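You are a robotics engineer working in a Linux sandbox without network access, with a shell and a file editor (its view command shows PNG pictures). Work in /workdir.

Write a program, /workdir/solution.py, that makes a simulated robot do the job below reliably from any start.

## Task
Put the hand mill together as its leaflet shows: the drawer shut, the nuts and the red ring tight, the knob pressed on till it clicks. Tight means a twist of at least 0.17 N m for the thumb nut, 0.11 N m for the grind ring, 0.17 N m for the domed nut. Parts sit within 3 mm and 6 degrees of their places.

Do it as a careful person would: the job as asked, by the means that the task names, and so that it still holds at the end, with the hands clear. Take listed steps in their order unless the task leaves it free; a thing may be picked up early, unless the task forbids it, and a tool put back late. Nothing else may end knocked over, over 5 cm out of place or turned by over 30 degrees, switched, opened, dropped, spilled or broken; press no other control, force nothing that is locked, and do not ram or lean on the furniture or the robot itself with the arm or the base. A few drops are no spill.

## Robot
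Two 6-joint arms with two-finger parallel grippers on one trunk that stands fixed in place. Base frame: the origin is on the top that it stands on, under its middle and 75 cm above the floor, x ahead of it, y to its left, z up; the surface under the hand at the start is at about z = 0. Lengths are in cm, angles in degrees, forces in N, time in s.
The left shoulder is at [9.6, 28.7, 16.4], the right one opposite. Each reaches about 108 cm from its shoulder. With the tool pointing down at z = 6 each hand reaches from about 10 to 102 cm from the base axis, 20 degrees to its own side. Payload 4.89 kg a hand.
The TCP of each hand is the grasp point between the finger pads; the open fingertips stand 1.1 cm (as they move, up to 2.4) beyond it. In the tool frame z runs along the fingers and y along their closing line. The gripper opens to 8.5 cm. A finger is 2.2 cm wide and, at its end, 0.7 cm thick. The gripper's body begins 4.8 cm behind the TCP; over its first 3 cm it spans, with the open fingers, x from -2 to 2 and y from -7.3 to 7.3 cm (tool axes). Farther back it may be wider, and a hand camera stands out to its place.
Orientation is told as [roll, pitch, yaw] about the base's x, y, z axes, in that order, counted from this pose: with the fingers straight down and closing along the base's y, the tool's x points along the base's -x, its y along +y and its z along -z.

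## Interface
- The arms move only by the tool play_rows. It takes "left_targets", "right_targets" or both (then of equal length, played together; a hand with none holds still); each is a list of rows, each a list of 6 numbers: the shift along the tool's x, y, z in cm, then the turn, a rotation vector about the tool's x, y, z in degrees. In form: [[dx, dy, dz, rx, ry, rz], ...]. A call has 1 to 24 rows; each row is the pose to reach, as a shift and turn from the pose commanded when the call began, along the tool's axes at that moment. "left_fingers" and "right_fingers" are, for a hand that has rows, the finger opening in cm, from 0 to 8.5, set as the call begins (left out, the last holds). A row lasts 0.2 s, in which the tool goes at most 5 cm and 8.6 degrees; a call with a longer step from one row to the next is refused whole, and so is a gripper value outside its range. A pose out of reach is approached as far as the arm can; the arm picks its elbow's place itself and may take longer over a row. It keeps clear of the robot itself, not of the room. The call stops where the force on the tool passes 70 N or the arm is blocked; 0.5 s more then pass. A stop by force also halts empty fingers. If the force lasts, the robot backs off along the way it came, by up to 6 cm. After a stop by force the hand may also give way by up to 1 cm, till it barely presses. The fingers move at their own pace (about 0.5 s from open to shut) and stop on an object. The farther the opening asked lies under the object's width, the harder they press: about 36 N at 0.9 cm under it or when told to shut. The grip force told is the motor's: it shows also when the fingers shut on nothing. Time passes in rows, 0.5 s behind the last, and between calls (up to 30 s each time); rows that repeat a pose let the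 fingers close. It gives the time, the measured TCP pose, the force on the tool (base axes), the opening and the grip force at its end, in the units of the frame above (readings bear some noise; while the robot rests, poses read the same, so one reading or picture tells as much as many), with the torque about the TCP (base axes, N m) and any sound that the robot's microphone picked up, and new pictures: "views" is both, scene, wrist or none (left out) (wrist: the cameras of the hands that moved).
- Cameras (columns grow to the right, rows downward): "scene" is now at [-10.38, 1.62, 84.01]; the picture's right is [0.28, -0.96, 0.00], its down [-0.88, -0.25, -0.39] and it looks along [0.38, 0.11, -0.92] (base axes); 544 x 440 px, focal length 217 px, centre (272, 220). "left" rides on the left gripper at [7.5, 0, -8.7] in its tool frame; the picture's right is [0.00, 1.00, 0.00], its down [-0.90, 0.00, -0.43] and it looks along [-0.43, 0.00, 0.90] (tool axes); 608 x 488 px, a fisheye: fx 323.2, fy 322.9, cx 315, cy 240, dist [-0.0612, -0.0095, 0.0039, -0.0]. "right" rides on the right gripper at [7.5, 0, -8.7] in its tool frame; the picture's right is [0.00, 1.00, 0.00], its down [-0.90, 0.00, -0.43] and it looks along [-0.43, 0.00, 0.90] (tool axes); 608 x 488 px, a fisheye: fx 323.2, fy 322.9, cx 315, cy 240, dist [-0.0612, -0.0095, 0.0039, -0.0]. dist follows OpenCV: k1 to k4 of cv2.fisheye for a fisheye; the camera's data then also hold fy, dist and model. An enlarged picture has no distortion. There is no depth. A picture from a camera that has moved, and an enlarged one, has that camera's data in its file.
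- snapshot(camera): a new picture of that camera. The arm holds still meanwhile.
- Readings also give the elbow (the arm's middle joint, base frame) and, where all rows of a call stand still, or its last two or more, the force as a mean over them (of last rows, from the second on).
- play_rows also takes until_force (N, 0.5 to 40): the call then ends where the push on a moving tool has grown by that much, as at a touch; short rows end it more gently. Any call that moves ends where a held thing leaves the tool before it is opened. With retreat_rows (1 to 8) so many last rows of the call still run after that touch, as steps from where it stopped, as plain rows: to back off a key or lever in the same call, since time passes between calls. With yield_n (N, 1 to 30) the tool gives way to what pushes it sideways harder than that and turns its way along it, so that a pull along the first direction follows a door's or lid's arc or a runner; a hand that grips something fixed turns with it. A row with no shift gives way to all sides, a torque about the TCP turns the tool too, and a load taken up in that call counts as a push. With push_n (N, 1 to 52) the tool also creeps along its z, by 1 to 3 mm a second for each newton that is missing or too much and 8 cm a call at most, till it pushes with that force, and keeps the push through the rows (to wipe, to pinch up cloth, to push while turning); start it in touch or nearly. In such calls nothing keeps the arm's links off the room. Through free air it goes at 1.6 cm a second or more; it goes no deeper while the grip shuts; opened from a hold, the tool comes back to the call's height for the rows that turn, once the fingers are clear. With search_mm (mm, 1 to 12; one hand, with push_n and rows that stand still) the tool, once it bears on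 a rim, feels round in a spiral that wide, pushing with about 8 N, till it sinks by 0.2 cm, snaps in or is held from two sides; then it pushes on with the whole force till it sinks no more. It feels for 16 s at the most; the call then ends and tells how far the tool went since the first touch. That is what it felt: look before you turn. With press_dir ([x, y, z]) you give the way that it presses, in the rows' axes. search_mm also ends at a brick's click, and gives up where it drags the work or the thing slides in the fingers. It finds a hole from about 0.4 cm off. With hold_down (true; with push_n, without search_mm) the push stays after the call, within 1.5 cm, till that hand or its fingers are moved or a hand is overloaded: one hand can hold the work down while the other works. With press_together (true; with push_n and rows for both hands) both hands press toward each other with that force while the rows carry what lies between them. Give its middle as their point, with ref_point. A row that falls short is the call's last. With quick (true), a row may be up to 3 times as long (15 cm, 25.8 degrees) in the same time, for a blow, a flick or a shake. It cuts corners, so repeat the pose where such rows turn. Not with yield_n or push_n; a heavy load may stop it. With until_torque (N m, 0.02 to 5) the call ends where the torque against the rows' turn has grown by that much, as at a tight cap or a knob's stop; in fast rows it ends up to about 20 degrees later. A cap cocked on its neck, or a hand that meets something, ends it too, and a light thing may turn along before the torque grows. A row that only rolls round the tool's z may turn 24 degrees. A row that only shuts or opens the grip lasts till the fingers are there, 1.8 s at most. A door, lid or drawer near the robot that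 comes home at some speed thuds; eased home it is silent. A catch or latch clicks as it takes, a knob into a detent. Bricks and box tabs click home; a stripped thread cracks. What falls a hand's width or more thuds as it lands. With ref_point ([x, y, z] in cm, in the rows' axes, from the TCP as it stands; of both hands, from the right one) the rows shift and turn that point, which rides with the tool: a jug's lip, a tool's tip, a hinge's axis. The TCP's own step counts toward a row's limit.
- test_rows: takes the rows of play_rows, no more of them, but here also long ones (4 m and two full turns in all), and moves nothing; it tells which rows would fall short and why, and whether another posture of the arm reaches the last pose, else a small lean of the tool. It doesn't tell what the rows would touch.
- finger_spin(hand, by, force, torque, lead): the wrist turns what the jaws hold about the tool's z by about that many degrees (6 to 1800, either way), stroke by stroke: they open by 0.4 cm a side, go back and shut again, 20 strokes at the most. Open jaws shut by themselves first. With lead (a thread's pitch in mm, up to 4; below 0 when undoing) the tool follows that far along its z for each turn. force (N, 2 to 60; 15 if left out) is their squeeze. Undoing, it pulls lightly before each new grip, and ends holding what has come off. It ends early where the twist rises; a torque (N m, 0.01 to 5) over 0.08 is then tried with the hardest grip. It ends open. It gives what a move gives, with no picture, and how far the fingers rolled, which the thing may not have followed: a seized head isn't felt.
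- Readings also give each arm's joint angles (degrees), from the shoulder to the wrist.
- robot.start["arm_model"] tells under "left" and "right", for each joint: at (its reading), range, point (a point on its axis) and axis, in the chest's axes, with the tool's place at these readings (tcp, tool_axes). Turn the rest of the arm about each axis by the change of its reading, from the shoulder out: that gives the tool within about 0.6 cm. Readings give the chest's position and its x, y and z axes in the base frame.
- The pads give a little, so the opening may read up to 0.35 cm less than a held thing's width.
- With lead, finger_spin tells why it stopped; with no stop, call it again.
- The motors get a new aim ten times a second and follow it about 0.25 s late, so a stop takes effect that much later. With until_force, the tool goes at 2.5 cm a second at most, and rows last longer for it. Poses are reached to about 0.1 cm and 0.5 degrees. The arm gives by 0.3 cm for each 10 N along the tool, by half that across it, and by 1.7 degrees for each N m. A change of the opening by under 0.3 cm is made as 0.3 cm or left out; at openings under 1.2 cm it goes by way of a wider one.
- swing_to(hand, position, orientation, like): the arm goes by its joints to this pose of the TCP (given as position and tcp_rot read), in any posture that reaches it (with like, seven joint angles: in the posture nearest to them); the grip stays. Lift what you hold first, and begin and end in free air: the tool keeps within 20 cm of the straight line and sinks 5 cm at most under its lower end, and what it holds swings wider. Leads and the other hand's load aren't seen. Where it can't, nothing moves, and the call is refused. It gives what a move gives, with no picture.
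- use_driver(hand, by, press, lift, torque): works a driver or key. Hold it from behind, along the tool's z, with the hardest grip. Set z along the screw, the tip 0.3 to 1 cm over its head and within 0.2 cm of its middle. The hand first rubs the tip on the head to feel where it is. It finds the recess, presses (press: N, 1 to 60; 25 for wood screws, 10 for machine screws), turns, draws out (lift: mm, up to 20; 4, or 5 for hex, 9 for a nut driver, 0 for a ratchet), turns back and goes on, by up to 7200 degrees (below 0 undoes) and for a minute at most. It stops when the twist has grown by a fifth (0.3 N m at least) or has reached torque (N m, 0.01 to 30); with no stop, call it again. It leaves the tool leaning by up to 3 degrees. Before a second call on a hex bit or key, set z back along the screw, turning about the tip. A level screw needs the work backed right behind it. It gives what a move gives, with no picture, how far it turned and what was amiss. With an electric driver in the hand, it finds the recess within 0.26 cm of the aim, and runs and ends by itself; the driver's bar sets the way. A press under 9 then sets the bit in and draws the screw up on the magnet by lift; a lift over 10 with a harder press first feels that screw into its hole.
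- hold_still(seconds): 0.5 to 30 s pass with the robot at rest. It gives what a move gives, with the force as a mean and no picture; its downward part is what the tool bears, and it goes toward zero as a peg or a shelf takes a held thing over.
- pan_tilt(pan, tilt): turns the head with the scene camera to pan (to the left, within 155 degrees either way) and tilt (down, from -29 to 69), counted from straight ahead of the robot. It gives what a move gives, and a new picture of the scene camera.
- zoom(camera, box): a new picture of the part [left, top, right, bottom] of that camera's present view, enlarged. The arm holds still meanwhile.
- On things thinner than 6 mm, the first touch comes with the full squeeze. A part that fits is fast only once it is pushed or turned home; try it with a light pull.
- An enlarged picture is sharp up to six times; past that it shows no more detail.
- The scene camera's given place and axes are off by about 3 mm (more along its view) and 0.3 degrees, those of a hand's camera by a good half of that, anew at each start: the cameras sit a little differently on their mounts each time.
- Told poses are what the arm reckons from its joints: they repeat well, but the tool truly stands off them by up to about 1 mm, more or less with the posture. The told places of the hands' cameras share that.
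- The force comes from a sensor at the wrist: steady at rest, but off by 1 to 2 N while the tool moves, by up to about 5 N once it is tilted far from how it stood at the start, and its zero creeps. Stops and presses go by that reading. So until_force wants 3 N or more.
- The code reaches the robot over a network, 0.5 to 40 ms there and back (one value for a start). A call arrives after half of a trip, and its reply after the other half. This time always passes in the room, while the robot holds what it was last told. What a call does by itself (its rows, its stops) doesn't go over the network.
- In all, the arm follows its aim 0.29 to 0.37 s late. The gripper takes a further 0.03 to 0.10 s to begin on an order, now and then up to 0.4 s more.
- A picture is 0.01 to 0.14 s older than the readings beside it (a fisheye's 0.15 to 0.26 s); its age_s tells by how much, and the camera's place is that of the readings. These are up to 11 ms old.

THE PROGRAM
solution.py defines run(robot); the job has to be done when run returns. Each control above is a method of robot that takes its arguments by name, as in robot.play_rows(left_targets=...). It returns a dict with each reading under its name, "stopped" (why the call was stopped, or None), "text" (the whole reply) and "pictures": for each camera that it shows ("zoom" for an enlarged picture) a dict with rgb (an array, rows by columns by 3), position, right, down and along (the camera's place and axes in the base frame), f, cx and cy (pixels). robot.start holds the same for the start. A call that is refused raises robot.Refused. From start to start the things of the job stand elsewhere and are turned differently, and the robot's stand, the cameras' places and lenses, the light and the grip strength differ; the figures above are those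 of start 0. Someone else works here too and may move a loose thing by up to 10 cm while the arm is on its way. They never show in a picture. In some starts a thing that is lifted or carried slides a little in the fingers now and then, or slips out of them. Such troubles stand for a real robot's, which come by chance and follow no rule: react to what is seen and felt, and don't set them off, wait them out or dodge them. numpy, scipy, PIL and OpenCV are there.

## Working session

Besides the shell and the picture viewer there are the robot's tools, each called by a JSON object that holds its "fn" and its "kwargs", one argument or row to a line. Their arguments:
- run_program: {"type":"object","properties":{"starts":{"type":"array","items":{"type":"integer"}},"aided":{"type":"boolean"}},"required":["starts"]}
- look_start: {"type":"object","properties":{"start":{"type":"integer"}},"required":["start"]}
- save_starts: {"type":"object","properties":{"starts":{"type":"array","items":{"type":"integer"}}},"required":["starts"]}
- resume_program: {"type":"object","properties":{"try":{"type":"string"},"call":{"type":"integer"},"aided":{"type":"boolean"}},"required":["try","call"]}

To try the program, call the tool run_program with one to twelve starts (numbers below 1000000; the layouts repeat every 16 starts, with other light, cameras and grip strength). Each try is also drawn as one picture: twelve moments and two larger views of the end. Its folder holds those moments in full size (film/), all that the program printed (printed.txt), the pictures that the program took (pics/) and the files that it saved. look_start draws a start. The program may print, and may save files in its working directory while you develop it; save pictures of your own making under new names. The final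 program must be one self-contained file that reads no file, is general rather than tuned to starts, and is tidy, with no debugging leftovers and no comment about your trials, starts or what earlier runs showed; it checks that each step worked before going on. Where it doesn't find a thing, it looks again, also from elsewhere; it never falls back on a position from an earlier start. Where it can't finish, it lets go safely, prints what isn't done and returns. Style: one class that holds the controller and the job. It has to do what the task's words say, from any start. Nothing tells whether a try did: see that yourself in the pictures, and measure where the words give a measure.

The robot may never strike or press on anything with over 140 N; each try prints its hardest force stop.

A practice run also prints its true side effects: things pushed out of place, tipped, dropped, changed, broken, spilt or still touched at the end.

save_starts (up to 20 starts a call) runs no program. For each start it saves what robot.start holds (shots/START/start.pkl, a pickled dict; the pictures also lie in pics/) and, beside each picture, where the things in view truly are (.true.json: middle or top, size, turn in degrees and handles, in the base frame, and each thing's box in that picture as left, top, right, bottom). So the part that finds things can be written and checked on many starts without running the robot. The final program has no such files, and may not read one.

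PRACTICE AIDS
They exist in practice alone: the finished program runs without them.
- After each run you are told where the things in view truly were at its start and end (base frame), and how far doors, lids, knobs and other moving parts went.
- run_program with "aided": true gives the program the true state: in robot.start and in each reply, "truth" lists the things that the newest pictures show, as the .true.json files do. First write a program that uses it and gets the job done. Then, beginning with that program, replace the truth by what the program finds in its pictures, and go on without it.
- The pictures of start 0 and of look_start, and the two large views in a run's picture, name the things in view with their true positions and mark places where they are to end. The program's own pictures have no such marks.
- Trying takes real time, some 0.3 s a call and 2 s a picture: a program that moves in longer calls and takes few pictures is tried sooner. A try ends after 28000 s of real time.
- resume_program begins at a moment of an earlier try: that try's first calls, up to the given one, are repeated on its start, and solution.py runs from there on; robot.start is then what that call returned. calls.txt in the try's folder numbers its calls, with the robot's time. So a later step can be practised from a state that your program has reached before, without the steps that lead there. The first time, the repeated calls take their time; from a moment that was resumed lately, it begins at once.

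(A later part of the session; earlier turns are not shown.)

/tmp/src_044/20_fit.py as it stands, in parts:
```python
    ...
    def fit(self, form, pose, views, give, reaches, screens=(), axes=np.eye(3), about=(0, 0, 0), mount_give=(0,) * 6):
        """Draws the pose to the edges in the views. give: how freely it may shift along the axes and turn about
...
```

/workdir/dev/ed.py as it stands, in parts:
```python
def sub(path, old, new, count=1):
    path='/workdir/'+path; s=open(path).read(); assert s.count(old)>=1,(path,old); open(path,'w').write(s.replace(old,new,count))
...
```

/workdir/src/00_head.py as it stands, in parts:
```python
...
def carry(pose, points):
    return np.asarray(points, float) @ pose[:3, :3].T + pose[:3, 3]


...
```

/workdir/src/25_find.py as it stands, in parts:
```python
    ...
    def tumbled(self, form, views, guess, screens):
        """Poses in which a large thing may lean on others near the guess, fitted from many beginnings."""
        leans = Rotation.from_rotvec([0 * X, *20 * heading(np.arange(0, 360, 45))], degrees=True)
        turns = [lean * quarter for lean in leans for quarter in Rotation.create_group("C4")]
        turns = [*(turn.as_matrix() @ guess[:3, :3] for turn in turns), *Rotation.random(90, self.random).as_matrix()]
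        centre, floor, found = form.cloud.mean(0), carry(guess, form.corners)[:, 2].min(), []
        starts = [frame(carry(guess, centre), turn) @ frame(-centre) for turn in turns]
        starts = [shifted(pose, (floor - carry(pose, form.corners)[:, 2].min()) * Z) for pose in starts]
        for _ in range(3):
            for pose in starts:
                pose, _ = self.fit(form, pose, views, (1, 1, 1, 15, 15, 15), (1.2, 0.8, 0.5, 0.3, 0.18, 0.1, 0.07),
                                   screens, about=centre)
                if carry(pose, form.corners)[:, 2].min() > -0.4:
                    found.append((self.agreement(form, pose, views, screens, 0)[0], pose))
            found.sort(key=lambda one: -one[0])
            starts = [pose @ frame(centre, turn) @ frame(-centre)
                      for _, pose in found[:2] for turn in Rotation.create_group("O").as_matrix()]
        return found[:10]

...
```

```bash
cd /workdir && cat src/40_grip.py src/50_mount.py
```

```text
    # ---------------------------------------------------------------- taking hold
    def station(self, hand, poses, width, opening, obstacles, others, limit):
        """The best of these tool poses to come straight down to, and its cost, if that is under the limit.
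        The open hand has to clear the obstacles, and the fingers should not shut on the others."""
        joints = joints_for(hand, poses)
        costs = np.nan_to_num(strain(joints) + np.abs(joints[:, 5] - self.joints(hand)[5]) / 900, nan=np.inf)
        order = [k for k in np.argsort(costs) if costs[k] < limit]
        shut = frame((0, 0, fingertip(width) - fingertip(opening)))
        best, arm = None, self.parked(OTHER[hand])[1]
        for k, room in zip(order, self.room(hand, joints_for(hand, poses[order] @ shut), opening, obstacles, None, arm)):
            if room > 0.11 and costs[k] < limit:
                above = [shifted(poses[k], up * Z) for up in (0.6, 1.3, 2.2, 3.5, 5, 6.5, 8, 10, 12.5)]
                room = self.room(hand, joints_for(hand, above), opening, obstacles, None, arm).min()
                cost = costs[k] + 4 * max(0.45 - room, 0) + 10 * max(0.1 - self.room(hand, joints[[k]], width, others)[0], 0)
                if room > 0.11 and cost < limit:
                    best, limit = poses[k], cost
        return best, np.inf if best is None else limit

    def plan(self, thing, goals, steepest=180, hands=HANDS, worst=MAKESHIFT):
        """A grip that serves both to take the thing and to set it down at one of the goals, or None."""
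        starts, options = thing.pose @ likenesses(thing.kind), []
        for grip in grips_of(thing.kind):
            if abs(grip.lean) <= steepest and grip.cost < worst:
                ends = [(poses @ grip.pose) for poses in (starts, goals)]
                ends = [poses[(poses[:, 2, 2] < -0.45)] for poses in ends]
                ends = [poses[(placed(poses, gripper_balls(round(grip.width, 1))[::3]) @ [0, 0, 1, -1]).min(1) > 0.1]
                        for poses in ends]
                if all(len(poses) for poses in ends):
                    slant = sum(angle(poses[:, :3, 2], -Z).min() for poses in ends)
                    options.append((grip.cost + slant / 70 + self.whim(), grip, ends))
        obstacles = self.obstacles(), self.obstacles([thing.name])
        distaste = {hand: max(thing.pose[1, 3] * MIRROR[hand][1], 0) / 80 + 2 * self.whim() for hand in hands}
        best, lowest = None, np.inf
        for least, grip, ends in sorted(options, key=lambda option: option[0]):
            for hand, play in itertools.product(hands, (1.5, 0.7)):
                cost, found = least + (play < 1) * 0.7 + distaste[hand], {}
                openings = min(grip.width + play, 8.5), min(grip.width + 0.7, 8.5)
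                for end in (0, 1) if len(starts) < len(goals) else (1, 0):
                    if cost < lowest:
                        found[end], more = self.station(hand, ends[end], grip.width, openings[end], obstacles[end],
                                                        obstacles[1], lowest - cost)
                        cost += more
                if cost < lowest:
                    best, lowest = Record(hand=hand, grip=grip, take=found[0], put=found[1], opening=openings[0]), cost
            if least > lowest - 0.4:
                break
        return best

    def take(self, thing, plan):
        """Picks the thing up after a last look at it."""
        hand, grip = plan.hand, plan.grip
        self.park(OTHER[hand])
        self.travel(hand, shifted(plan.take, 6.5 * Z), plan.opening)
        view = self.picture(hand, carry(thing.pose, thing.form.corners))
        give = (0.3, 0.3, 0.02, 0.1, 0.1, 0 if thing.kind in BANDS else 2)
        pose, share = self.fit(thing.form, thing.pose, [view], give, (0.3, 0.15, 0.08, 0.06), self.screens(thing.name))
        self.trace("last look", thing, [view], pose, share)
        goal, thing.pose = pose @ inverse(thing.pose) @ plan.take, pose
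        trouble = "is not where it was"
        if share > 0.25:
            self.glide(hand, shifted(goal, (min(thing.form.size, 2.0) + 1.0) * Z), 2.0)
            trouble = "was met too early"
            if not (self.glide(hand, goal, 0.4, until_force=9) and gap(self.tool(hand), goal)[0] > 0.25):
                self.set_fingers(hand, 0)
                trouble = "was missed" if abs(self.opening(hand) - grip.width + 0.05) > min(0.35, grip.width / 2) else None
        if trouble:
            self.forget(thing)
            raise RuntimeError(f"the {thing.name} {trouble}")
        thing.grip, thing.pinch, thing.width = inverse(grip.pose), grip.point, self.opening(hand)
        thing.home = goal @ thing.grip
        thing.grip[:3, 3] += (carry(inverse(self.tool(hand)) @ goal, carry(thing.grip, grip.point))
                              - carry(thing.grip, grip.point)) * [1, 0, 1]
        self.load[hand], thing.fitted = thing, False
        shaft = [shifted(self.aim[hand], up * Z) for up in (1.5, 2.7, 4, 5.2, 6.5)[:2 if thing.name == "case" else None]]
        room = self.room(hand, joints_for(hand, shaft, slack=4), grip.width, self.obstacles(), self.carried(hand), self.body(OTHER[hand]))
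        top = shaft[np.cumprod(room > min(room[0], 0.3) - 0.1).sum() - 1]
        self.way_out[hand] = top[:3, 3]
        if self.play(hand, [*line(self.aim[hand], shaft[0], 0.5), *line(shaft[0], top, 1.5), top]):
            raise RuntimeError(f"the {thing.name} did not come up")
        self.check_hold(hand)

    def holds(self, hand):
        return self.load[hand] is not None and self.opening(hand) > self.load[hand].width / 2

    def check_hold(self, hand):
        """Looks how the thing sits in the fingers."""
        thing = self.load[hand]
        view = self.picture(hand, carry(self.tool(hand) @ thing.grip, thing.form.corners))
        pose, share = self.fit_load(thing, view)
        self.trace("in hand", thing, [view], pose, share, view.tool @ thing.grip, view.tool)
        if share < 0.2 or self.opening(hand) < thing.width - 0.3:
            raise RuntimeError(f"the {thing.name} has slipped")
        thing.grip = inverse(view.tool) @ pose

    def fit_load(self, thing, view):
        """The pose of a held thing, which may have slid or swung between the pads, and the share of its edges seen."""
        form, start, axes, large = thing.form, view.tool @ thing.grip, view.tool[:3, :3], thing.form.size > 3
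        give = (0.2, 0.02, 0.05, 0.1, 3 if large else 0.3, 0 if thing.kind in BANDS else 0.5)
        if thing.kind in ("case", "drawer"):
            give = (0.2, 0.1, 0.1, 3, 3, 2)
        pose, share = self.fit(form, start, [view], give, (0.3, 0.2, 0.1, 0.06, 0.05), (), axes, thing.pinch)
        poses = [turned(start, turn * axes[:, 1], carry(start, thing.pinch)) for turn in range(-14, 15, 2) if large or not turn]
        rough, = self.likeliest(form, poses, [view], (), 0.03, grid_round((0, 0), (0.6, 0.4 * large), 0.08) @ axes.T[[0, 2, 1]])
        slid = self.fit(form, rough, [view], give, (0.1, 0.06, 0.05), (), axes, thing.pinch)
        return slid if slid[1] > share + 0.1 else (pose, share)

    def let_go(self, hand, play=0.7):
        thing = self.load[hand]
        thing.pose, thing.grip, self.load[hand] = self.tool(hand) @ thing.grip, None, None
        self.set_fingers(hand, self.opening(hand) + play)

    def lower(self, hand, goal):
        """Takes the held part down through the goal till it meets something. Returns how far it stays above it."""
        thing = self.load[hand]
        for force in (4, 5, 6):
            self.glide(hand, shifted(goal, -0.9 * Z) @ inverse(thing.grip), 0.2, until_force=force)
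            self.call("hold_still", seconds=0.5)
            if not self.holds(hand):
                raise RuntimeError(f"the {thing.name} has slipped")
            left = (self.tool(hand) @ thing.grip)[2, 3] - goal[2, 3]
            self.brief(hand, f"lowered {thing.name} {left:.2f}")
            if left < 0.2:
                break
        return left

    def set_down(self, hand, pose):
        """Sets the hand's load on the table at about this pose, lets go and draws back."""
        self.travel(hand, shifted(pose, 1.5 * Z) @ inverse(self.load[hand].grip))
        self.lower(hand, pose)
        self.let_go(hand)
        self.nudge(hand, 6 * Z, 1.5)
        self.way_out[hand] = None

    # ---------------------------------------------------------------- setting parts aside
    def standing(self, without):
        """The ground plan of the mast and of all else that stands on the table, as points."""
        points = np.vstack([self.obstacles(without).data, MAST[0, :3] + 6 * heading(np.arange(0, 360, 15))])
        return np.unique((points[points[:, 2] < 15] * [1, 1, 0] / 0.7).round(), axis=0) * 0.7

    def work_places(self, step):
        """Points of the table within easy reach, clear of the arms' shoulders."""
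        places = grid_round((self.foot() - 18, self.things["board"].pose[1, 3] + 18), (18, 32), step)
        return places[(np.linalg.norm(places[:, None, :2] - BASES[:, :2], axis=-1).min(1) > 30) & (places[:, 0] > 15)]

    def plan_aside(self, thing):
        """A plan that sets a part upright on a free, handy place, or else on its side as a step toward that."""
        places, tilted = self.work_places(2.0), tilt_of(thing.pose) > 5
        free = np.minimum(cKDTree(self.standing([thing.name])).query(places)[0], bay_gaps(self.bay, places).min(0))
        costs = (np.linalg.norm(places - thing.pose[:3, 3], axis=1) / 12 + np.abs(places[:, 0] - 35) / 8
                 - 2 * np.minimum(free - thing.form.size, 4))
        places = thinned(places[np.argsort(costs)[:25 if tilted else 12]], 5)[0]

        def goals(tilt, places=places, yaws=range(0, 360, 20)):
            axis = X if thing.kind == "drawer" else Y
            return np.array([resting(thing.kind, sign * tilt * axis, yaw + 90 * (1 - sign), place)
                             for place in places for yaw in yaws for sign in (1, -1)[:1 + (tilt > 0)]])

        def righting(thing):
            tilts = (90,) if thing.kind == "spindle" else (0, 20) if thing.kind in BANDS else (0, 20, 45, 62)
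            return next(filter(None, (self.plan(thing, goals(tilt), worst=np.inf) for tilt in tilts[:4 if tilted else 1])), None)
        if (plan := righting(thing)) or thing.kind not in BANDS or tilt_of(thing.pose) < 70:
            return plan
        for place, yaw in itertools.product(places, range(0, 360, 45)):
            sides = goals(90, [place], [yaw])
            if (plan := self.plan(thing, sides)) and righting(new_thing(thing.name, sides[0])):
                return plan
        return tilt_of(thing.pose) > 115 and self.plan(thing, goals(180))

    def shift(self, thing, plan):
        """Carries a thing to another place on the table, and sees how it has come to stand."""
        self.say("shift", thing.name, plan.hand, plan.grip.lean, show(plan.take), show(plan.put))
        self.take(thing, plan)
        self.set_down(plan.hand, plan.put @ inverse(plan.grip.pose))
        if thing.name == "case":
            self.find_mill(plan.hand, self.aim[plan.hand], carry(thing.pose, DECK * Z))
        else:
            self.forget(thing)
            self.find(thing.name, [thing.pose])

    def ready(self, name, planner):
        """The part, and the planner's plan for it. A part that lies tilted or awkwardly is first set aside."""
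        for _ in range(4):
            thing = self.located(name)
            if plan := planner(thing):
                return thing, plan
            if not (plan := self.plan_aside(thing)):
                self.forget(thing)
                raise RuntimeError(f"there is no way to take the {name}")
            self.shift(thing, plan)
        raise RuntimeError(f"there is no way to bring the {name} to the mill")

    # ---------------------------------------------------------------- bringing parts to the mill
    def seats(self, name):
        """The poses, in the case's axes, in which the part may come to rest on the mill."""
        x, height, above, _ = PLACES[name]
        yaw = self.crank_yaw if name in ("crank", "knob") else 0
        return frame(turn=yaw * Z) @ frame((x, 0, height + above)) @ likenesses(kind_of(name))

    def plan_seat(self, thing, hands=HANDS):
        """A plan to take the part to its place on the mill, or None. Only the spindle is taken however it lies."""
        if tilt_of(thing.pose) > 5 and thing.name != "spindle":
            return None
        steepest = 0 if thing.kind in (*THREADS, "knob") else 180
        goals = self.things["case"].pose @ self.seats(thing.name)
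        return self.plan(thing, goals, steepest, hands) or self.plan(thing, goals)

    def find_mill(self, hand, near, key):
        """Looks at the mill from about this tool pose, so that the key point shows, and corrects the mill's pose."""
        case, load = self.things["case"], self.load[hand]
        marks = np.vstack([key + 0.7 * heading(np.arange(0, 360, 45)),
                           carry(case.pose, [(x, y, DECK) for x in (-6.4, 0, 6.4) for y in (-6.4, 0, 6.4)]),
                           carry(case.pose, [(x, 0, POST_TIP) for x in (-POST, POST)])])
        obstacles, other, best, lowest = self.obstacles(), self.body(OTHER[hand]), None, np.inf
        for up, back in itertools.product((0, 3, 6, 10, 15), (0, 3, 6, 9, -3, -6, -9)):
            pose = shifted(near, up * Z - back * unit(near[:3, 0] * [1, 1, 0]))
            view = Record(**{**vars(self.lens[hand]), "pose": pose @ HAND_CAMERA})
            view.balls = placed(pose, gripper_balls(round(self.opening(hand), 1))[:-8])
            seen = self.in_sight(view, marks, [(load.form, pose @ load.grip, 0.3)] if load else [])
            cost = 3 * (1 - seen[:8].mean()) + 2 * (1 - seen[8:].mean()) + (up + abs(back)) / 25 + self.whim() / 2
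            if cost < lowest and self.room(hand, joints_for(hand, [pose]), self.opening(hand), obstacles,
                                           self.carried(hand), other)[0] > 0.8:
                best, lowest = pose, cost
        if best is None:
            raise RuntimeError(f"the {hand} hand has no place to see the mill from")
        self.travel(hand, best)
        self.fit_mill(self.picture(hand, marks))

    def fit_mill(self, view):
        """Corrects the poses of the mill and of the spindle in it by a picture."""
        case, screens = self.things["case"], self.screens("case")
        give, reaches = (0.5, 0.5, 0.03, 0.03, 0.03, 2), (0.9, 0.6, 0.35, 0.2, 0.12, 0.08, 0.06)
        pose, share = self.fit(case.form, flat(case.pose), [view], give, reaches, screens)
        if share < 0.45:
            poses, screens = [flat(case.pose) @ frame(turn=yaw * Z) for yaw in range(-18, 19, 2)], self.screens("case", *PLACES)
            rough, = self.likeliest(case.form, poses, [view], screens, 0.12, grid_round((0, 0), 2.4, 0.2))
            moved = self.fit(case.form, rough, [view], give, reaches[2:], screens)
            pose, share = moved if moved[1] > max(share + 0.1, 0.4) else (pose, share)
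        self.trace("mill", case, [view], pose, share)
        if share < 0.25:
            self.forget(case)
            raise RuntimeError("the mill is not where it was")
        self.move_case(pose)
        spindle = self.things.get("spindle")
        if spindle and spindle.fitted:
            pose, share = self.fit(spindle.form, spindle.pose, [view], (0.03, 0.03, 0.02, 1.5, 1.5, 0),
                                   (0.6, 0.4, 0.25, 0.15, 0.08, 0.06), self.screens("spindle"), about=0.5 * Z)
            self.trace("tip", spindle, [view], pose, share)
            if share > 0.3:
                spindle.pose = pose

    def find_crank(self, hand):
        """Looks which way the crank points."""
        crank, case = self.things["crank"], self.things["case"]
        view = self.picture(hand, carry(crank.pose, crank.form.corners))
        poses = [turned(crank.pose, yaw * Z, crank.pose[:3, 3]) for yaw in range(-20, 21)]
        pose, = self.likeliest(crank.form, poses, [view], self.screens("crank"), 0.08)
        pose, share = self.fit(crank.form, pose, [view], (0.05, 0.05, 0.05, 0.3, 0.5, 3), (0.3, 0.2, 0.1, 0.06), self.screens("crank"))
        self.trace("crank", crank, [view], pose, share)
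        if share < 0.25:
            raise RuntimeError("the crank is not where it was")
        crank.pose, self.crank_yaw = pose, wrap(yaw_of(pose) - yaw_of(case.pose))

    def settle(self, hand, goal):
        """Lowers the held part to the goal. Where it bears on a rim, it is stirred under a light push, then made
        to feel round for its hole. Returns how far it stays above the goal."""
        left = self.lower(hand, goal)
        for stir, search in ((0.12 * heading(np.arange(0, 720, 60)), {}), ([0 * Z], {"search_mm": 3})):
            if left > 0.28:
                start = self.aim[hand]
                self.play(hand, [*(shifted(start, by) for by in stir), start], push_n=8, **search,
                          press_dir=[float(v) for v in -start[2, :3]])
                self.brief(hand, "felt")
                drift = (self.aim[hand] - start)[:3, 3] * [1, 1, 0]
                goal, self.way_out[hand] = shifted(goal, drift), self.way_out[hand] + drift
                left = self.lower(hand, goal)
        return left

    def bring(self, name, hands=HANDS):
        """Takes the part and lowers it onto its place on the mill. Returns the hand, which still holds it."""
        thing, plan = self.ready(name, functools.partial(self.plan_seat, hands=hands))
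        case, (_, _, above, entry) = self.things["case"], PLACES[name]
        hand, seat = plan.hand, inverse(case.pose) @ plan.put @ inverse(plan.grip.pose)
        self.say("plan", name, hand, "lean", plan.grip.lean, "cost", plan.grip.cost, show(plan.take), show(plan.put))
        self.take(thing, plan)
        for _ in range(3):
            top = shifted(case.pose @ seat, (entry - seat[2, 3]) * Z)
            self.find_mill(hand, shifted(top, 2 * Z) @ inverse(thing.grip), top[:3, 3])
            self.check_hold(hand)
            goal = case.pose @ seat
            if name == "knob":
                self.find_crank(hand)
                goal[:2, 3] = carry(self.things["crank"].pose, (CRANK_ARM, 0, 2))[:2]
            top = shifted(goal, (entry + 0.4 - seat[2, 3]) * Z)
            if entry == SPINDLE_TIP:
                top[:2, 3] = carry(self.things["spindle"].pose, 12.8 * Z)[:2]
            self.travel(hand, shifted(top, Z) @ inverse(thing.grip))
            self.glide(hand, top @ inverse(thing.grip), 0.5)
            left = self.settle(hand, goal)
            if -(0.9 if name == "knob" else 0.3 if thing.kind in THREADS else 0.3 + above) < left < 0.28:
                return hand
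            self.back_out(hand)
        raise RuntimeError(f"the {name} does not go onto its place")

    def leave(self, hand, height):
        """Lets go of the part, which then sits at this height on the mill, and draws back."""
        thing = self.load[hand]
        self.let_go(hand)
        thing.pose, thing.fitted = flat(thing.pose, height), True
        self.back_out(hand)

    def put_on(self, name):
        self.leave(self.bring(name), PLACES[name][1])

    # ---------------------------------------------------------------- the drawer
    def pusher(self, y):
        """The pose in which the corner of the shut fingers stands at this y before the case, at the drawer's knob."""
        case = self.things["case"].pose
        return hand_pose(carry(case, (0, y, FLOOR + 1.8)), yaw_of(case) + 90, -20) @ frame((1.05, 0, -2.3))

    def pushing_hand(self):
        """A hand that has room to push the drawer shut, or None."""
        for hand in sorted(HANDS, key=self.is_parked):
            joints = joints_for(hand, [self.pusher(y) for y in (-14, -11, -8)])
            if self.room(hand, joints, 0, self.obstacles(["drawer"]), None, self.parked(OTHER[hand])[1]).min() > 0.3:
                return hand
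        return None

    def plan_drawer(self, drawer):
        """A plan to take the drawer and slide it into the case, or None."""
        case = self.things["case"].pose
        plan = self.plan(drawer, case @ frame((0, -5.2, FLOOR + 0.2))[None])
        if plan:
            joints = joints_for(plan.hand, [shifted(plan.put, -back * case[:3, 1]) for back in (3.4, 6.8)])
            if self.room(plan.hand, joints, 0.4, self.obstacles(["drawer"]), None, self.parked(OTHER[plan.hand])[1]).min() > 0.3:
                return plan
        return None

    def insert_drawer(self):
        """Carries the drawer by a side wall as far into the case as the fingers allow."""
        drawer, plan = self.ready("drawer", self.plan_drawer)
        hand, case = plan.hand, self.things["case"]
        self.say("plan drawer", hand, "lean", plan.grip.lean, show(plan.take), show(plan.put))

        def at(y, up=0):
            return case.pose @ frame((0, y, FLOOR + 0.2 + up)) @ inverse(drawer.grip)
        self.take(drawer, plan)
        for _ in range(3):
            self.find_mill(hand, at(-12, 8), carry(case.pose, (0, -6.4, DECK)))
            self.travel(hand, at(-12))
            self.check_hold(hand)
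            self.glide(hand, at(-12))
            for force in (4, 4.5, 5):
                self.glide(hand, at(-5.2), 0.3, until_force=force)
                self.brief(hand, "drawer in")
                if gap(self.tool(hand), at(-5.2))[0] < 0.4:
                    self.fit_mill(self.picture(hand, carry(case.pose, case.form.corners)))
                if gap(self.tool(hand), at(-5.2))[0] < 0.4 and self.holds(hand):
                    self.let_go(hand, 1.2)
                    drawer.fitted = True
                    self.nudge(hand, 10 * Z, 2)
                    self.way_out[hand] = None
                    return
            self.back_out(hand)
        raise RuntimeError("the drawer does not go into the case")

    def drawer_gap(self, hand):
        """Looks how far the drawer stands out of its shut place."""
        drawer, case = self.things["drawer"], self.things["case"]
        self.find_mill(hand, shifted(self.pusher(-14), 6 * Z), carry(case.pose, (0, -6.4, 3)))
        poses = [case.pose @ DRAWER_SHUT @ frame(-out * Y) for out in np.arange(0, 6.5, 0.1)]
        view = self.picture(hand, carry(case.pose, [(x, y, z) for x in (-6, 6) for y in (-13, -5) for z in (0, 6)]))
        scores = [self.agreement(drawer.form, pose, [view], self.screens("drawer"), 0.05)[0] for pose in poses]
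        self.trace("drawer gap", drawer, [view], poses[np.argmax(scores)], max(scores))
        drawer.pose = poses[np.argmax(scores)]
        return np.argmax(scores) * 0.1

    def shut_drawer(self):
        """Pushes the drawer by its knob till it is seen to be shut."""
        hand = self.pushing_hand() or min(HANDS, key=self.is_parked)
        self.park(OTHER[hand])
        for _ in range(3):
            out = self.drawer_gap(hand)
            if out < 0.15:
                return
            if self.pushing_hand() != hand:
                raise RuntimeError("there is no room to push the drawer")
            self.travel(hand, self.pusher(-8.5 - out), 0)
            self.glide(hand, self.pusher(-7.6), 0.3, until_force=8)
            self.glide(hand, self.pusher(-6.75), 0.1, until_force=8)
            self.brief(hand, "pushed")
            self.things["drawer"].pose = self.things["case"].pose @ DRAWER_SHUT
            self.back_out(hand)
        raise RuntimeError("the drawer does not shut")
```

```bash
cd /workdir && cat src/55_screw.py src/60_job.py; cat dev/tail.py dev/e8.py; cat /tmp/s.py
```

```text
    # ---------------------------------------------------------------- threads
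    def roll(self, hand, degrees, step, fingers=None, wait=0, **options):
        """Turns the tool about its own axis, clockwise from above, after the fingers have had so many rows."""
        start, count = self.aim[hand], int(abs(degrees) / step) + 1
        turns = [start @ frame(turn=degrees * (k + 1) / count * Z) for k in range(count)]
        return self.play(hand, [start] * wait + turns, fingers, **options)

    def twist(self, hand):
        return self.now[hand + "_ft_torque"][2]

    def sweep(self, hand, name, other):
        """The widest stroke that the hand can make on a threaded part, with the other arm's balls where they are:
        the yaw at which it begins and its span; or None."""
        kind, yaws = kind_of(name), np.arange(0, 360, 10)
        place = carry(self.things["case"].pose, (PLACES[name][0], 0, PLACES[name][1] + 0.5 + fingertip(BANDS[kind][1])))
        obstacles, free = self.obstacles([name, "crank"]), True
        for up in (2.5, 0):
            joints = joints_for(hand, [hand_pose(place + up * Z, yaw) for yaw in yaws])
            free &= self.room(hand, joints, BANDS[kind][1] + 0.8, obstacles, None, other) > 0.25
        for half in range(8, 2, -1):
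            fits = np.all([np.roll(free, k) for k in range(-half, half + 1)], 0)
            if fits.any():
                return yaws[fits][np.abs(joints[fits, 5]).argmin()] + 10 * half, 20 * half
        return None

    def screw(self, hand, thing, start, span):
        """Runs a part that rests on its thread down to its seat, stroke by stroke, and tightens it."""
        (pitch, tight), (_, seat, above, _) = THREADS[thing.kind], PLACES[thing.name]
        width, height, turned_by = BANDS[thing.kind][1], thing.pose[2, 3], 0
        expected = max(height - seat, 0) / pitch * 360
        first = hand_pose(thing.pose[:3, 3] + (0.5 + fingertip(width)) * Z, start)
        self.travel(hand, shifted(first, 2.5 * Z), width + 0.8)
        self.glide(hand, first, 0.8)
        while turned_by < expected + 900:
            top = self.aim[hand]
            stopped = self.roll(hand, span, 9 if turned_by + span > expected - 200 else 23, 0, 3, until_torque=0.08)
            if self.opening(hand) < width - 0.4:
                self.forget(thing)
                raise RuntimeError(f"the {thing.name} has left its thread")
            done = turn_of(inverse(top) @ self.aim[hand])[2]
            turned_by += done
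            self.brief(hand, f"stroke {turned_by:.0f}")
            self.roll(hand, -done, 23, width + 0.8, 3 if stopped else 2)
            thing.pose[2, 3] = max(height - turned_by / 360 * pitch, seat)
            if stopped and (felt := self.tighten(hand, width, span, tight)):
                self.say("tight", thing.name, turned_by / 360, felt)
                if turned_by < expected - 540:
                    self.undo(hand, thing, span, turned_by + 360)
                    raise RuntimeError(f"the {thing.name} has jammed on its thread")
                thing.pose[2, 3] = seat
                self.back_out(hand)
                return
            if height - thing.pose[2, 3] - (first[2, 3] - self.aim[hand][2, 3]) > 0.1:
                self.glide(hand, shifted(first, (thing.pose[2, 3] - height) * Z))
        thing.fitted, thing.pose[2, 3] = False, seat + above
        raise RuntimeError(f"the {thing.name} does not take its thread")

    def tighten(self, hand, width, span, tight):
        """Turns on in small steps till the twist is well over what counts as tight, then opens and turns back.
        Returns the greatest twist felt if that was enough."""
        top, zero, felt = self.aim[hand], self.twist(hand), [0.0]
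        self.set_fingers(hand, 0)
        while 4 * len(felt) < min(span, 64) and max(felt) < tight + 0.07 and (len(felt) < 7 or max(felt) > 0.05):
            self.roll(hand, 4, 5)
            felt.append(self.twist(hand) - zero)
        self.say("felt", np.array(felt), zero)
        self.roll(hand, -turn_of(inverse(top) @ self.aim[hand])[2], 23, width + 0.8, 4)
        return max(felt) if max(felt) > tight + 0.025 else None

    def undo(self, hand, thing, span, degrees):
        """Unscrews a part, which then lies loose on its thread."""
        for _ in range(int(degrees / span) + 1):
            self.roll(hand, span, 23, BANDS[thing.kind][1] + 0.8, 2)
            self.roll(hand, -span, 12, 0, 3)
        thing.fitted, thing.pose[2, 3] = False, sum(PLACES[thing.name][1:3])

    def start_thread(self, name, hands):
        """Sets the part on its thread unless it is there, and has one of these hands see where it sits."""
        case, (x, seat, above, entry) = self.things["case"], PLACES[name]
        if not (name in self.things and self.things[name].fitted):
            hand = self.bring(name, hands)
            self.leave(hand, seat + above)
            if hand in hands:
                return hand
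        hand, thing = hands[0], self.things[name]
        self.park(OTHER[hand])
        start, span = self.sweep(hand, name, self.body(OTHER[hand]))
        self.find_mill(hand, hand_pose(carry(case.pose, (x, 0, entry + 5)), start - span / 2), carry(case.pose, (x, 0, entry)))
        thing.pose = case.pose @ frame((x, 0, thing.pose[2, 3]))
        return hand

    def screwing_hands(self, name):
        return [hand for hand in HANDS if self.sweep(hand, name, self.parked(OTHER[hand])[1])]

    def fasten(self, name):
        """Puts a thumb nut or the ring on and screws it tight."""
        hands = self.screwing_hands(name)
        if not hands:
            raise RuntimeError(f"there is no room to turn the {name}")
        hand = self.start_thread(name, hands)
        self.screw(hand, self.things[name], *self.sweep(hand, name, self.parked(OTHER[hand])[1]))

    # ---------------------------------------------------------------- the crank, its nut and its knob
    def cages(self, crank_yaw):
        """The ways for one hand to keep the crank from turning, its fingers on both sides of the crank's end,
        while the other turns the domed nut; the roomiest first."""
        case, obstacles, ways = self.things["case"].pose, self.obstacles(["crank", "dome"]), []
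        yaw = yaw_of(case) + crank_yaw
        end = carry(case, PLACES["crank"][1] * Z) + 7.6 * heading(yaw)
        for hand, lean in itertools.product(HANDS, (-60, 60, -45, -75, 75, 90, -90)):
            pose = hand_pose(end, yaw + 180 * (lean < 0), lean) @ frame((1.0 - fingertip(2.6)) * Z)
            joints = joints_for(OTHER[hand], [pose, pose @ frame(-5 * Z)])
            if self.room(OTHER[hand], joints, 2.6, obstacles).min() > 0.8 and strain(joints).max() < 1.2:
                arm = np.vstack([placed(pose, gripper_balls(2.6)), arm_at(OTHER[hand], joints[0])[1]])
                if stroke := self.sweep(hand, "dome", arm):
                    cost = strain(joints[0]) + (160 - stroke[1]) / 60 + abs(abs(lean) - 60) / 60 + self.whim()
                    ways.append(Record(hand=hand, pose=pose, stroke=stroke, cost=cost))
        return sorted(ways, key=lambda way: way.cost)

    def choose_crank_yaw(self):
        """Picks a direction for the crank in which it can be held; over a corner of the case if possible,
        so that the push on the knob does not tip the mill. Returns whether there is one."""
        options = [(way.cost + abs(yaw) / 180 + 1.5 * (yaw % 90 == 0), yaw)
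                   for yaw in range(-135, 181, 45) for way in self.cages(yaw)[:1]]
        self.crank_yaw = min(options, default=(0, 0))[1]
        return bool(options)

    def square_spindle(self):
        """Turns the spindle's square to suit the crank, by shutting the fingers on it. Where they meet
        its corners, they try from another side."""
        case = self.things["case"]
        for hand in sorted(HANDS, key=self.is_parked):
            place = carry(case.pose, (PLACES["spindle"][1] + 11.05 + fingertip(0.7)) * Z)
            poses = np.array([hand_pose(place, yaw_of(case.pose) + self.crank_yaw + yaw) for yaw in range(0, 360, 90)])
            pose, _ = self.station(hand, poses, 0.7, 2.0, self.obstacles(["collar"]), self.obstacles(PLACES), np.inf)
            if pose is not None:
                self.park(OTHER[hand])
                pose = inverse(case.pose) @ pose
                self.find_mill(hand, shifted(case.pose @ pose, 5 * Z), carry(case.pose, SPINDLE_TIP * Z))
                self.travel(hand, shifted(case.pose @ pose, 3 * Z), 2.0)
                self.glide(hand, case.pose @ pose, 1.0)
                for turn in (0, 30, -30, 45):
                    self.roll(hand, turn, 15)
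                    self.roll(hand, -turn, 8, 0.45, 5)
                    flats = 0.62 < self.opening(hand) < 0.78
                    self.brief(hand, "square")
                    self.set_fingers(hand, 2.0)
                    if flats:
                        self.back_out(hand)
                        return
        raise RuntimeError("the spindle's square cannot be set")

    def fit_crank(self):
        self.choose_crank_yaw()
        self.say("crank yaw", self.crank_yaw)
        self.square_spindle()
        self.put_on("crank")

    def fasten_dome(self):
        """Screws the domed nut tight while the other hand keeps the crank from turning."""
        ways = self.cages(self.crank_yaw)
        if not ways:
            raise RuntimeError("there is no room to hold the crank")
        hand = self.start_thread("dome", [ways[0].hand])
        holder, dome = OTHER[hand], self.things["dome"]
        self.find_crank(hand)
        self.park(hand)
        for way in self.cages(self.crank_yaw):
            if way.hand == hand and self.travel(holder, way.pose @ frame(-5 * Z), 2.6, needed=False):
                if self.glide(holder, way.pose, 1.0, until_force=8):
                    raise RuntimeError("the fingers met the crank")
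                self.screw(hand, dome, *way.stroke)
                self.park(hand)
                self.back_out(holder)
                self.park(holder)
                return
        raise RuntimeError("the other hand does not get to the crank")

    def press_knob(self):
        """Sets the knob on the crank's pin and presses till it clicks."""
        hand = self.bring("knob")
        self.heard, zero = "", self.force(hand)[2]
        for _ in range(25):
            self.nudge(hand, -0.12 * Z)
            self.brief(hand, "press")
            if self.heard or self.force(hand)[2] - zero > 32:
                break
        if not any(sound in self.heard for sound in ("snap", "click")):
            raise RuntimeError("the knob does not click")
        knob = self.load[hand]
        self.nudge(hand, (PLACES["knob"][1] - 0.5 - (self.tool(hand) @ knob.grip)[2, 3]) * Z, 0.2)
        self.leave(hand, PLACES["knob"][1])

    def turn_crank(self):
        """Turns the crank by its knob to lie along the bridge, as the leaflet draws it."""
        case, crank, knob = (self.things[name] for name in ("case", "crank", "knob"))
        width, obstacles = BANDS["knob"][1] + 0.35, self.obstacles(["crank", "knob"])

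        def arc(side):
            count = int(abs(self.crank_yaw) / 6) + 2
            return [hand_pose(carry(case.pose, CRANK_ARM * heading(yaw) + (18.2 + fingertip(width)) * Z), yaw_of(case.pose) + yaw + side)
                    for yaw in np.linspace(self.crank_yaw, -np.sign(self.crank_yaw) * 1.3, count)]
        for hand, side in itertools.product(sorted(HANDS, key=self.is_parked), (0, 180)):
            joints = joints_for(hand, arc(side))
            if self.room(hand, joints, width, obstacles, None, self.parked(OTHER[hand])[1]).min() > 0.5 and np.ptp(joints[:, 5]) < 200:
                self.park(OTHER[hand])
                self.travel(hand, shifted(arc(side)[0], 3.5 * Z), width + 1.2)
                self.glide(hand, arc(side)[0], 0.8, until_force=8)
                self.set_fingers(hand, width)
                self.play(hand, [*arc(side), arc(side)[-1]])
                self.set_fingers(hand, width + 1.2)
                self.nudge(hand, 5 * Z, 1.5)
                for thing in (crank, knob):
                    thing.pose = turned(thing.pose, -self.crank_yaw * Z, case.pose[:3, 3])
                self.crank_yaw, self.way_out[hand] = 0, None
                return

    # ---------------------------------------------------------------- a place for the mill
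    def blockers(self, poses):
        """For each loose part: whether it is in the way of the case at these poses, or of the drawer's lane."""
        moved, blockers = np.abs(poses - self.things["case"].pose).max((1, 2)) > 0, {}
        for name in filter(self.things.__contains__, CLARITY):
            thing = self.things[name]
            beside, before = bay_gaps(poses, carry(thing.pose, load_balls(thing.kind)[:, :3])).min(-1)
            blockers[name] = moved & (beside < 1.3) | (before < 1.0) & (name != "drawer")
        return blockers

    def case_spots(self):
        """Poses in which the case could be worked on, the handiest first; as a rule that is where it stands."""
        case = self.things["case"].pose
        poses = np.array([case, *(frame(place, (yaw_of(case) + yaw) * Z)
                                  for place in self.work_places(1.5) for yaw in range(0, 360, 15))])
        fixed = self.standing(["case", *CLARITY])
        beside, before = np.hstack([bay_gaps(part, fixed).min(-1) for part in np.array_split(poses, 50)])
        changes = np.linalg.norm((poses - case)[:, :2, [0, 3]], axis=1) @ (0.8, 1 / 30)
        costs = (np.linalg.norm(poses[:, :2, 3] - (36, 8), axis=1) / 6 + changes + sum(self.blockers(poses).values())
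                 - np.minimum(beside, 4) / 4 - np.minimum(before, 3) / 4)
        costs[0], beside[0] = -np.inf, np.inf
        shoulders = np.linalg.norm(poses[:, None, :2, 3] - BASES[:, :2], axis=-1).min(1)
        costs[(beside < 1.3) | (before < 0.7) | (shoulders < 26)] = np.inf
        while costs.min() < np.inf:
            best = costs.argmin()
            yield poses[best] if best else case
            costs[np.abs(poses - poses[best])[:, :2, [0, 3]].max(1) @ (8, 1) < 4.5] = np.inf

    def imagine(self, thing, plan):
        """Supposes that the plan, if there is one, has been carried out."""
        if plan:
            thing.pose = plan.put @ inverse(plan.grip.pose)
        return plan

    def hitches(self):
        """Goes through the job in thought, and names each step for which there would be no room."""
        if not (self.pushing_hand() and self.choose_crank_yaw()):
            yield from ("drawer", "dome")
        for name in filter(self.things.__contains__, ["drawer", *PLACES]):
            thing, planner = self.things[name], self.plan_drawer if name == "drawer" else self.plan_seat
            if not (planner(thing) or self.imagine(thing, self.plan_aside(thing)) and (tilt_of(thing.pose) > 5 or planner(thing))):
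                yield name
            thing.pose = self.bay @ (DRAWER_SHUT if name == "drawer" else self.seats(name)[0])
            if thing.kind in THREADS and not self.screwing_hands(name):
                yield name

    def rehearse(self, pose, most):
        """The moves that clear the way and bring the case to the pose, and how many hitches would remain."""
        real, self.things = self.things, {name: Record(**vars(thing)) for name, thing in self.things.items()}
        self.bay, case = pose, self.things["case"]
        moves = [(name, self.imagine(self.things[name], self.plan_aside(self.things[name])))
                 for name, blocks in self.blockers(pose[None]).items() if blocks[0]]
        if pose is not case.pose:
            moves.append(("case", self.imagine(case, self.plan(case, pose[None], 0))))
        hitches = list(itertools.islice(self.hitches(), most)) if all(plan for _, plan in moves) else [None] * most
        self.say("spot", show(pose), [(name, bool(plan)) for name, plan in moves], hitches[:3])
        self.things, self.bay = real, None
        return moves, len(hitches)

    def make_room(self):
        """Finds a place for the mill with room for every step, and moves what has to be moved for that."""
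        for name in ("drawer", *self.last_seen):
            self.located(name)
        best, fewest = None, 4
        for pose in itertools.islice(self.case_spots(), 14):
            moves, hitches = self.rehearse(pose, fewest)
            if hitches < fewest:
                best, fewest = moves, hitches
            if not fewest:
                break
        if best is None:
            raise RuntimeError("there is no room to work on the mill")
        for name, plan in best:
            self.shift(self.things[name], plan)
        self.bay = self.things["case"].pose
        if best:
            self.search_table()

    def regain_mill(self):
        """Finds the mill again after it has been moved."""
        views, case = self.overview(15, 66), self.things["case"]
        mill = {name: self.things.pop(name) for name, thing in list(self.things.items()) if thing.fitted}
        poses = self.candidates("case", views, [self.last_seen.pop("case")], 14)
        self.things.update(mill)
        for pose in poses[:1]:
            self.move_case(frame(pose[:3, 3], (yaw_of(case.pose) + wrap(yaw_of(pose) - yaw_of(case.pose), 90)) * Z))

    # ---------------------------------------------------------------- the job
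    def recover(self):
        """Backs both hands out of the work, and sets down what they still hold."""
        for hand in HANDS:
            thing, self.aim[hand] = self.load[hand], self.tool(hand)
            if thing:
                self.set_fingers(hand, 0)
            if thing and not self.holds(hand):
                self.let_go(hand)
                self.forget(thing)
            elif not thing and self.way_out[hand] is not None:
                self.set_fingers(hand, self.opening(hand) + 0.8)
            self.back_out(hand)
        for hand, thing in self.load.items():
            if thing:
                self.set_down(hand, thing.home)
                self.forget(thing)
        if "case" in self.last_seen:
            self.regain_mill()

    def attempt(self, step, *arguments):
        """Does a step, recovering from what goes wrong and trying again. Returns the last trouble if it never works."""
        trouble = None
        for self.failures in range(7):
            try:
                if trouble:
                    self.recover()
                step(*arguments)
                return None
            except (RuntimeError, self.robot.Refused) as error:
                trouble = error
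                print(f"trying again: {trouble}")
        return trouble

    def build(self):
        steps = [("find the workplace", self.find_workplace), ("find the parts", self.search_table),
                 ("make room", self.make_room), ("put the drawer in", self.insert_drawer), ("shut the drawer", self.shut_drawer),
                 *((f"put the {name} in", self.put_on, name) for name in ("spindle", "cone", "burr", "hopper", "bridge")),
                 *((f"screw the {name} tight", self.fasten, name) for name in ("first nut", "second nut", "ring")),
                 *((f"put the {name} on", self.put_on, name) for name in ("spring", "collar")),
                 ("put the crank on", self.fit_crank), ("screw the domed nut tight", self.fasten_dome),
                 ("press the knob on", self.press_knob), ("set the crank along the bridge", self.turn_crank),
                 ("see that the drawer is shut", self.shut_drawer)]
        for number, (_, *step) in enumerate(steps):
            if self.skip(number, steps[number][0]): continue
            if trouble := self.attempt(*step):
                print(f"Stopped because {trouble}. Not done: {'; '.join(step[0] for step in steps[number:])}.")
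                self.attempt(self.recover)
                break
        else:
            print("The hand mill is put together.")
        for hand in HANDS:
            self.attempt(self.park, hand)


# ======================= development only
import sys, os, pickle, json, time, traceback
sys.path.insert(0, "/workdir/dev")
np.set_printoptions(suppress=True, linewidth=200, precision=2)
KIND = {"mill case": "case", "grounds drawer": "drawer", "mill spindle": "spindle", "cone burr": "cone", "ring burr": "burr", "bean hopper": "hopper", "bearing bridge": "bridge", "mill spring": "spring", "mill crank": "crank", "thumb nut": "nut", "grind ring": "ring", "domed nut": "dome", "crank knob": "knob", "spring collar": "collar", "mill parts board": "board"}
def truth_pose(t):
    k = KIND[t["name"]]; yaw = t["yaw"]
    p = frame(turn=yaw * Z); p[:3, 3] = np.array(t["centre"]) - p[:3, :3] @ SHAPES[k].middle
    p[2, 3] = t["foot_top_z"][0]
    return p
def show(pose):
    return f"[{pose[0,3]:.2f} {pose[1,3]:.2f} {pose[2,3]:.2f} y{yaw_of(pose):.1f} t{angle(pose[:3,2],Z):.1f}]"
class Dev(MillBuilder):
    count = 0; shots = 0; t0 = time.time()
    def call(self, control, **a):
        r = MillBuilder.call(self, control, **a); self.count += 1
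        if "truth" in r and r.get("pictures"): self.truth = r["truth"]
        if r["stopped"] and "as was asked" not in r["stopped"]: print("  STOP", self.count, control, r["stopped"][:200])
        for l in r["text"].splitlines():
            if l.startswith("heard") or "out of reach" in l or "short" in l: print("  NOTE", self.count, l[:200])
        return r
    def say(self, *a): print(f"#{self.count} {self.now['time_s']:.0f}s/{time.time()-self.t0:.0f}", *a, flush=True)
    def brief(self, h, tag=""):
        r = self.now
        extra = [l for l in r["text"].split("\n") if not l.startswith(("left_", "right_", "chest", "head", "time_s")) and "joints allow" not in l]
        self.say(tag, r[h + "_position"], r[h + "_tcp_rot"], "F", r[h + "_ft_force"], "T", r[h + "_ft_torque"], "o", r[h + "_opening"], r[h + "_grasp_force"], *extra)
    def draw(self, view, items, tag):
        im = (255 * np.clip(view.rgb / 255 * 1.2, 0, 1) ** .8).astype(np.uint8)
        for form, pose, screens in items:
            P, _ = self.outline(form, pose, view, screens)
            for u, v in project(view, P) - .5: cv2.circle(im, (int(u * 16), int(v * 16)), 18, (0, 255, 0), -1, cv2.LINE_AA, 4)
        self.shots += 1; os.makedirs("dbg", exist_ok=True)
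        cv2.imwrite(f"dbg/{self.shots:03d}_{self.count}_{tag.replace(' ', '_')}.jpg", im[:, :, ::-1])
    def trace(self, tag, thing, views, pose, share, before=None, axes=np.eye(4), form=None):
        before = thing.pose if before is None else before
        self.say(tag, thing.name, show(pose), f"share {share:.2f} moved", (pose[:3, 3] - before[:3, 3]) @ axes[:3, :3], turn_of(pose @ inverse(before)) @ axes[:3, :3], self.nearest_truth(thing.kind, pose))
        for v in views: self.draw(v, [(form or thing.form, pose, self.screens(thing.name))], tag + " " + thing.name)
        self.keep(tag + " " + thing.name, views, name=thing.name, pose=pose, before=before, truth=getattr(self, "truth", None))
    def tell(self, *names, camera="scene"):
        self.call("snapshot", camera=camera)
        for t in self.truth:
            if KIND.get(t["name"]) in names: print("     truth", KIND[t["name"]], t["centre"], t["yaw"], t["tilt"], t["foot_top_z"])
    def seed(self, start):
        T = json.load(open(f"/workdir/dev/truth/{start % 16}.json")); walls = []
        for t in T:
            k = KIND.get(t["name"])
            if k:
                n = k if k != "nut" else "second nut" if "first nut" in self.things else "first nut"
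                self.things[n] = new_thing(n, truth_pose(t))
            if t["name"] == "hand mill leaflet": self.things["leaflet"] = new_thing("leaflet", resting("leaflet", tilts_of("leaflet")[0], t["yaw"] + 90, (t["centre"][0] - 2.0, t["centre"][1], 0)))
        self.fence()
    def keep(self, tag, views, **more):
        self.shots += 1; os.makedirs("dbg", exist_ok=True)
        if KEEP: pickle.dump(dict(tag=tag, views=[Record(**{**vars(v), "layers": {}}) for v in views], things={n: t.pose for n, t in self.things.items() if t.grip is None}, **more), open(f"dbg/{self.shots:03d}_{tag.replace(' ', '_')}.pkl", "wb"))
    def nearest_truth(self, kind, pose):
        c = carry(pose, SHAPES[kind].middle); T = [t for t in getattr(self, "truth", []) if KIND.get(t["name"]) == kind]
        if not T: return ""
        t = min(T, key=lambda t: np.linalg.norm(t["centre"] - c)); return f"| true err {np.array(t['centre']) - c} yaw {t['yaw']:.0f} tilt {t['tilt']}"
    def judge(self, name, views, guess, f):
        self.say("judge", name, len(views), views[0].camera[0], show(f.pose), f"score {f.score:.2f} lead {f.lead:.2f} colour {f.colour:.2f}", self.nearest_truth(kind_of(name), f.pose))
        for v in views[-2 if len(views) == 2 else -1:]: self.draw(v, [(SHAPES[kind_of(name)], f.pose, self.screens(name))], "judge " + name)
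        self.keep("judge " + name, views, name=name, guess=guess, found=f, truth=getattr(self, "truth", None))
    first = 0; last = 99
    def skip(self, number, what):
        if not self.first <= number <= self.last: return True
        self.save(str(number)); self.say("STEP", number, what)
    def save(self, tag):
        state = {k: v for k, v in self.__dict__.items() if k not in ("robot", "now", "truth", "first", "last", "t0")}; state["lens"] = {k: Record(**{**vars(v), "layers": {}}) for k, v in self.lens.items()}
        pickle.dump(state, open(f"state_{tag}.pkl", "wb"))
    def restore(self, path):
        self.__dict__.update(pickle.load(open("/workdir/runs/" + path, "rb")))
        for t in self.things.values(): t.form = SHAPES[t.kind]
        for h in HANDS: self.aim[h] = between(self.tool(h), self.aim[h], 1.0) if gap(self.tool(h), self.aim[h])[0] < .15 else self.tool(h)
def revive(robot, path):
    if "pictures" not in robot.start or len(robot.start["pictures"]) < 3: robot.start["pictures"] = {}
    if "left_position" not in robot.start: robot.start.update(robot.hold_still(seconds=0.5)); robot.start["pictures"] = {}
    b = Dev(robot); b.restore(path); return b
def which(robot):
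    T = [t for t in robot.start["truth"] if t["name"] in KIND]
    for s in range(16):
        U = json.load(open(f"/workdir/dev/truth/{s}.json"))
        if all(any(u["name"] == t["name"] and np.abs(np.subtract(u["centre"], t["centre"])).max() < .35 for u in U) for t in T): return s
KEEP = True
def logged(b):
    out, sys.stdout = sys.stdout, open("log.txt", "w")
    try: b.build()
    except Exception: traceback.print_exc(file=sys.stdout)
    b.say("END"); sys.stdout.close(); sys.stdout = out
    print("".join(l[:110].rstrip() + "\n" for l in open("log.txt") if l.startswith(("trying", "Stopped", "The hand", "Traceback")) or "Error" in l)[-900:])
def run(robot): logged(Dev(robot))
exec(open('/workdir/dev/off.py').read())
b.failures=1
for f in sorted(glob.glob('/workdir/runs/044_start88/dbg/*judge_drawer*.pkl'))[1:24]:
    d=pickle.load(open(f,'rb')); V=d['views']; g=d['guess']; b.things={n:new_thing(n,p) for n,p in d['things'].items()}
    t=[t for t in d['truth'] if KIND.get(t['name'])=='drawer']
    if not t: continue
    t=t[0]; form=SHAPES['drawer']; t0=time.time()
    if np.linalg.norm(carry(g,form.middle)-t['centre'])>3: continue
    r=b.recognise('drawer',V,g)
    print(f[-20:],len(V),f"{time.time()-t0:.1f}s",show(r.pose),t['centre']-carry(r.pose,form.middle),t['tilt'],np.array([r.score,r.colour,r.lead]))
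```

```bash
cd /workdir && cat dev/ed.py dev/off.py dev/build.sh dev/final.py && python - <<'E'
import sys
sys.path.insert(0,'/workdir/dev'); from ed import *
sub('src/25_find.py','''        centre, floor, found = form.cloud.mean(0), carry(guess, form.corners)[:, 2].min(), []''','''        centre, floor = np.average(form.skin[:, :3], 0, form.skin[:, 6]), carry(guess, form.corners)[:, 2].min()''')
sub('src/25_find.py','''        for _ in range(3):
            for pose in starts:
                pose, _ = self.fit(form, pose, views, (1, 1, 1, 15, 15, 15), (1.2, 0.8, 0.5, 0.3, 0.18, 0.1, 0.07),
                                   screens, about=centre)''','''        found, reaches = [], (1.2, 0.8, 0.5, 0.3, 0.18, 0.1, 0.07)
        for first in (0, 0, 2):
            for pose in starts:
                pose, _ = self.fit(form, pose, views, (1, 1, 1, 15, 15, 15), reaches[first:], screens, about=centre)''')
E
dev/build.sh dev/e8.py; python /tmp/s.py 2>&1 | tail -12
```

```text
def sub(path, old, new, count=1):
    path='/workdir/'+path; s=open(path).read(); assert s.count(old)>=1,(path,old); open(path,'w').write(s.replace(old,new,count))
def cut(path, start, end, new):
    path='/workdir/'+path; s=open(path).read(); a=s.index(start); b=s.index(end,a) if end else len(s); open(path,'w').write(s[:a]+new+s[b:])
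"""offline access to the program's code"""
import glob,sys; sys.path.insert(0,'/workdir/dev')
exec("".join(open(f).read() for f in sorted(glob.glob('/workdir/src/[0-8]*.py')))+open('/workdir/dev/tail.py').read())
from sheet import sheet
def blank(cls=None):
    b=object.__new__(cls or Dev); b.things={}; b.load=dict.fromkeys(HANDS); b.walls=np.zeros((0,3)); b.mount={c:np.eye(4) for c in (*HANDS,'scene')}; b.now={"time_s":0}; b.failures=0; b.random=np.random.default_rng(0); return b
b=blank()
def drawn(view,items,gain=1.25,r=18):
    im=(255*np.clip(view.rgb/255*gain,0,1)**.8).astype(np.uint8)
    for form,pose in items:
        for u,v in project(view,b.outline(form,pose,view)[0])-.5: cv2.circle(im,(int(u*16),int(v*16)),r,(0,255,0),-1,cv2.LINE_AA,4)
    return im
#!/bin/bash
# dev/build.sh exp.py : development build with the given run script
cd /workdir; cat src/[0-8]*.py dev/tail.py $1 > solution.py; python -c "import ast;ast.parse(open('solution.py').read())"
"""builds the final solution.py"""
import glob,re,ast
text="".join(open(f).read() for f in sorted(glob.glob('/workdir/src/[0-8]*.py')))
rows=[r for r in text.splitlines() if not re.search(r"self\.(trace|say|brief|judge|keep|skip)\(|# dev$",r)]
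text="\n".join(rows).rstrip()+"\n\n\ndef run(robot):\n    MillBuilder(robot).build()\n"
ast.parse(text)
open('/workdir/solution.py','w').write(text)
print(len(text.splitlines()),"lines; longest",max(map(len,text.splitlines())), "over 120:",sum(len(r)>120 for r in text.splitlines()))
087_judge_drawer.pkl 2 13.3s [35.94 27.18 1.38 y30.3 t17.6] [ 0.   -0.02 -0.08] 17 [0.92 0.29 0.31]
094_judge_drawer.pkl 2 12.1s [35.91 27.26 1.39 y30.1 t17.3] [ 0.02 -0.1  -0.09] 17 [0.92 0.12 0.31]
101_judge_drawer.pkl 2 12.1s [35.97 27.21 1.31 y30.3 t17.4] [-0.03 -0.05 -0.01] 17 [0.97 0.29 0.27]
114_judge_drawer.pkl 2 13.6s [35.97 27.17 1.36 y30.3 t17.4] [-0.03 -0.01 -0.06] 17 [0.93 0.32 0.27]
127_judge_drawer.pkl 2 12.2s [35.94 27.18 1.36 y30.2 t17.4] [-0.01 -0.01 -0.07] 17 [0.91 0.34 0.21]
134_judge_drawer.pkl 2 14.1s [35.96 27.19 1.40 y30.4 t17.5] [-0.03 -0.03 -0.1 ] 17 [0.92 0.3  0.26]
141_judge_drawer.pkl 2 13.6s [35.89 27.25 1.40 y30.2 t17.3] [ 0.04 -0.09 -0.1 ] 17 [0.91 0.23 0.33]
154_judge_drawer.pkl 2 13.4s [35.95 27.18 1.38 y30.4 t17.5] [-0.02 -0.02 -0.08] 17 [0.92 0.34 0.25]
156_judge_drawer.pkl 3 19.9s [35.96 27.18 1.36 y30.4 t17.4] [-0.02 -0.02 -0.06] 17 [0.87 0.32 0.29]
```

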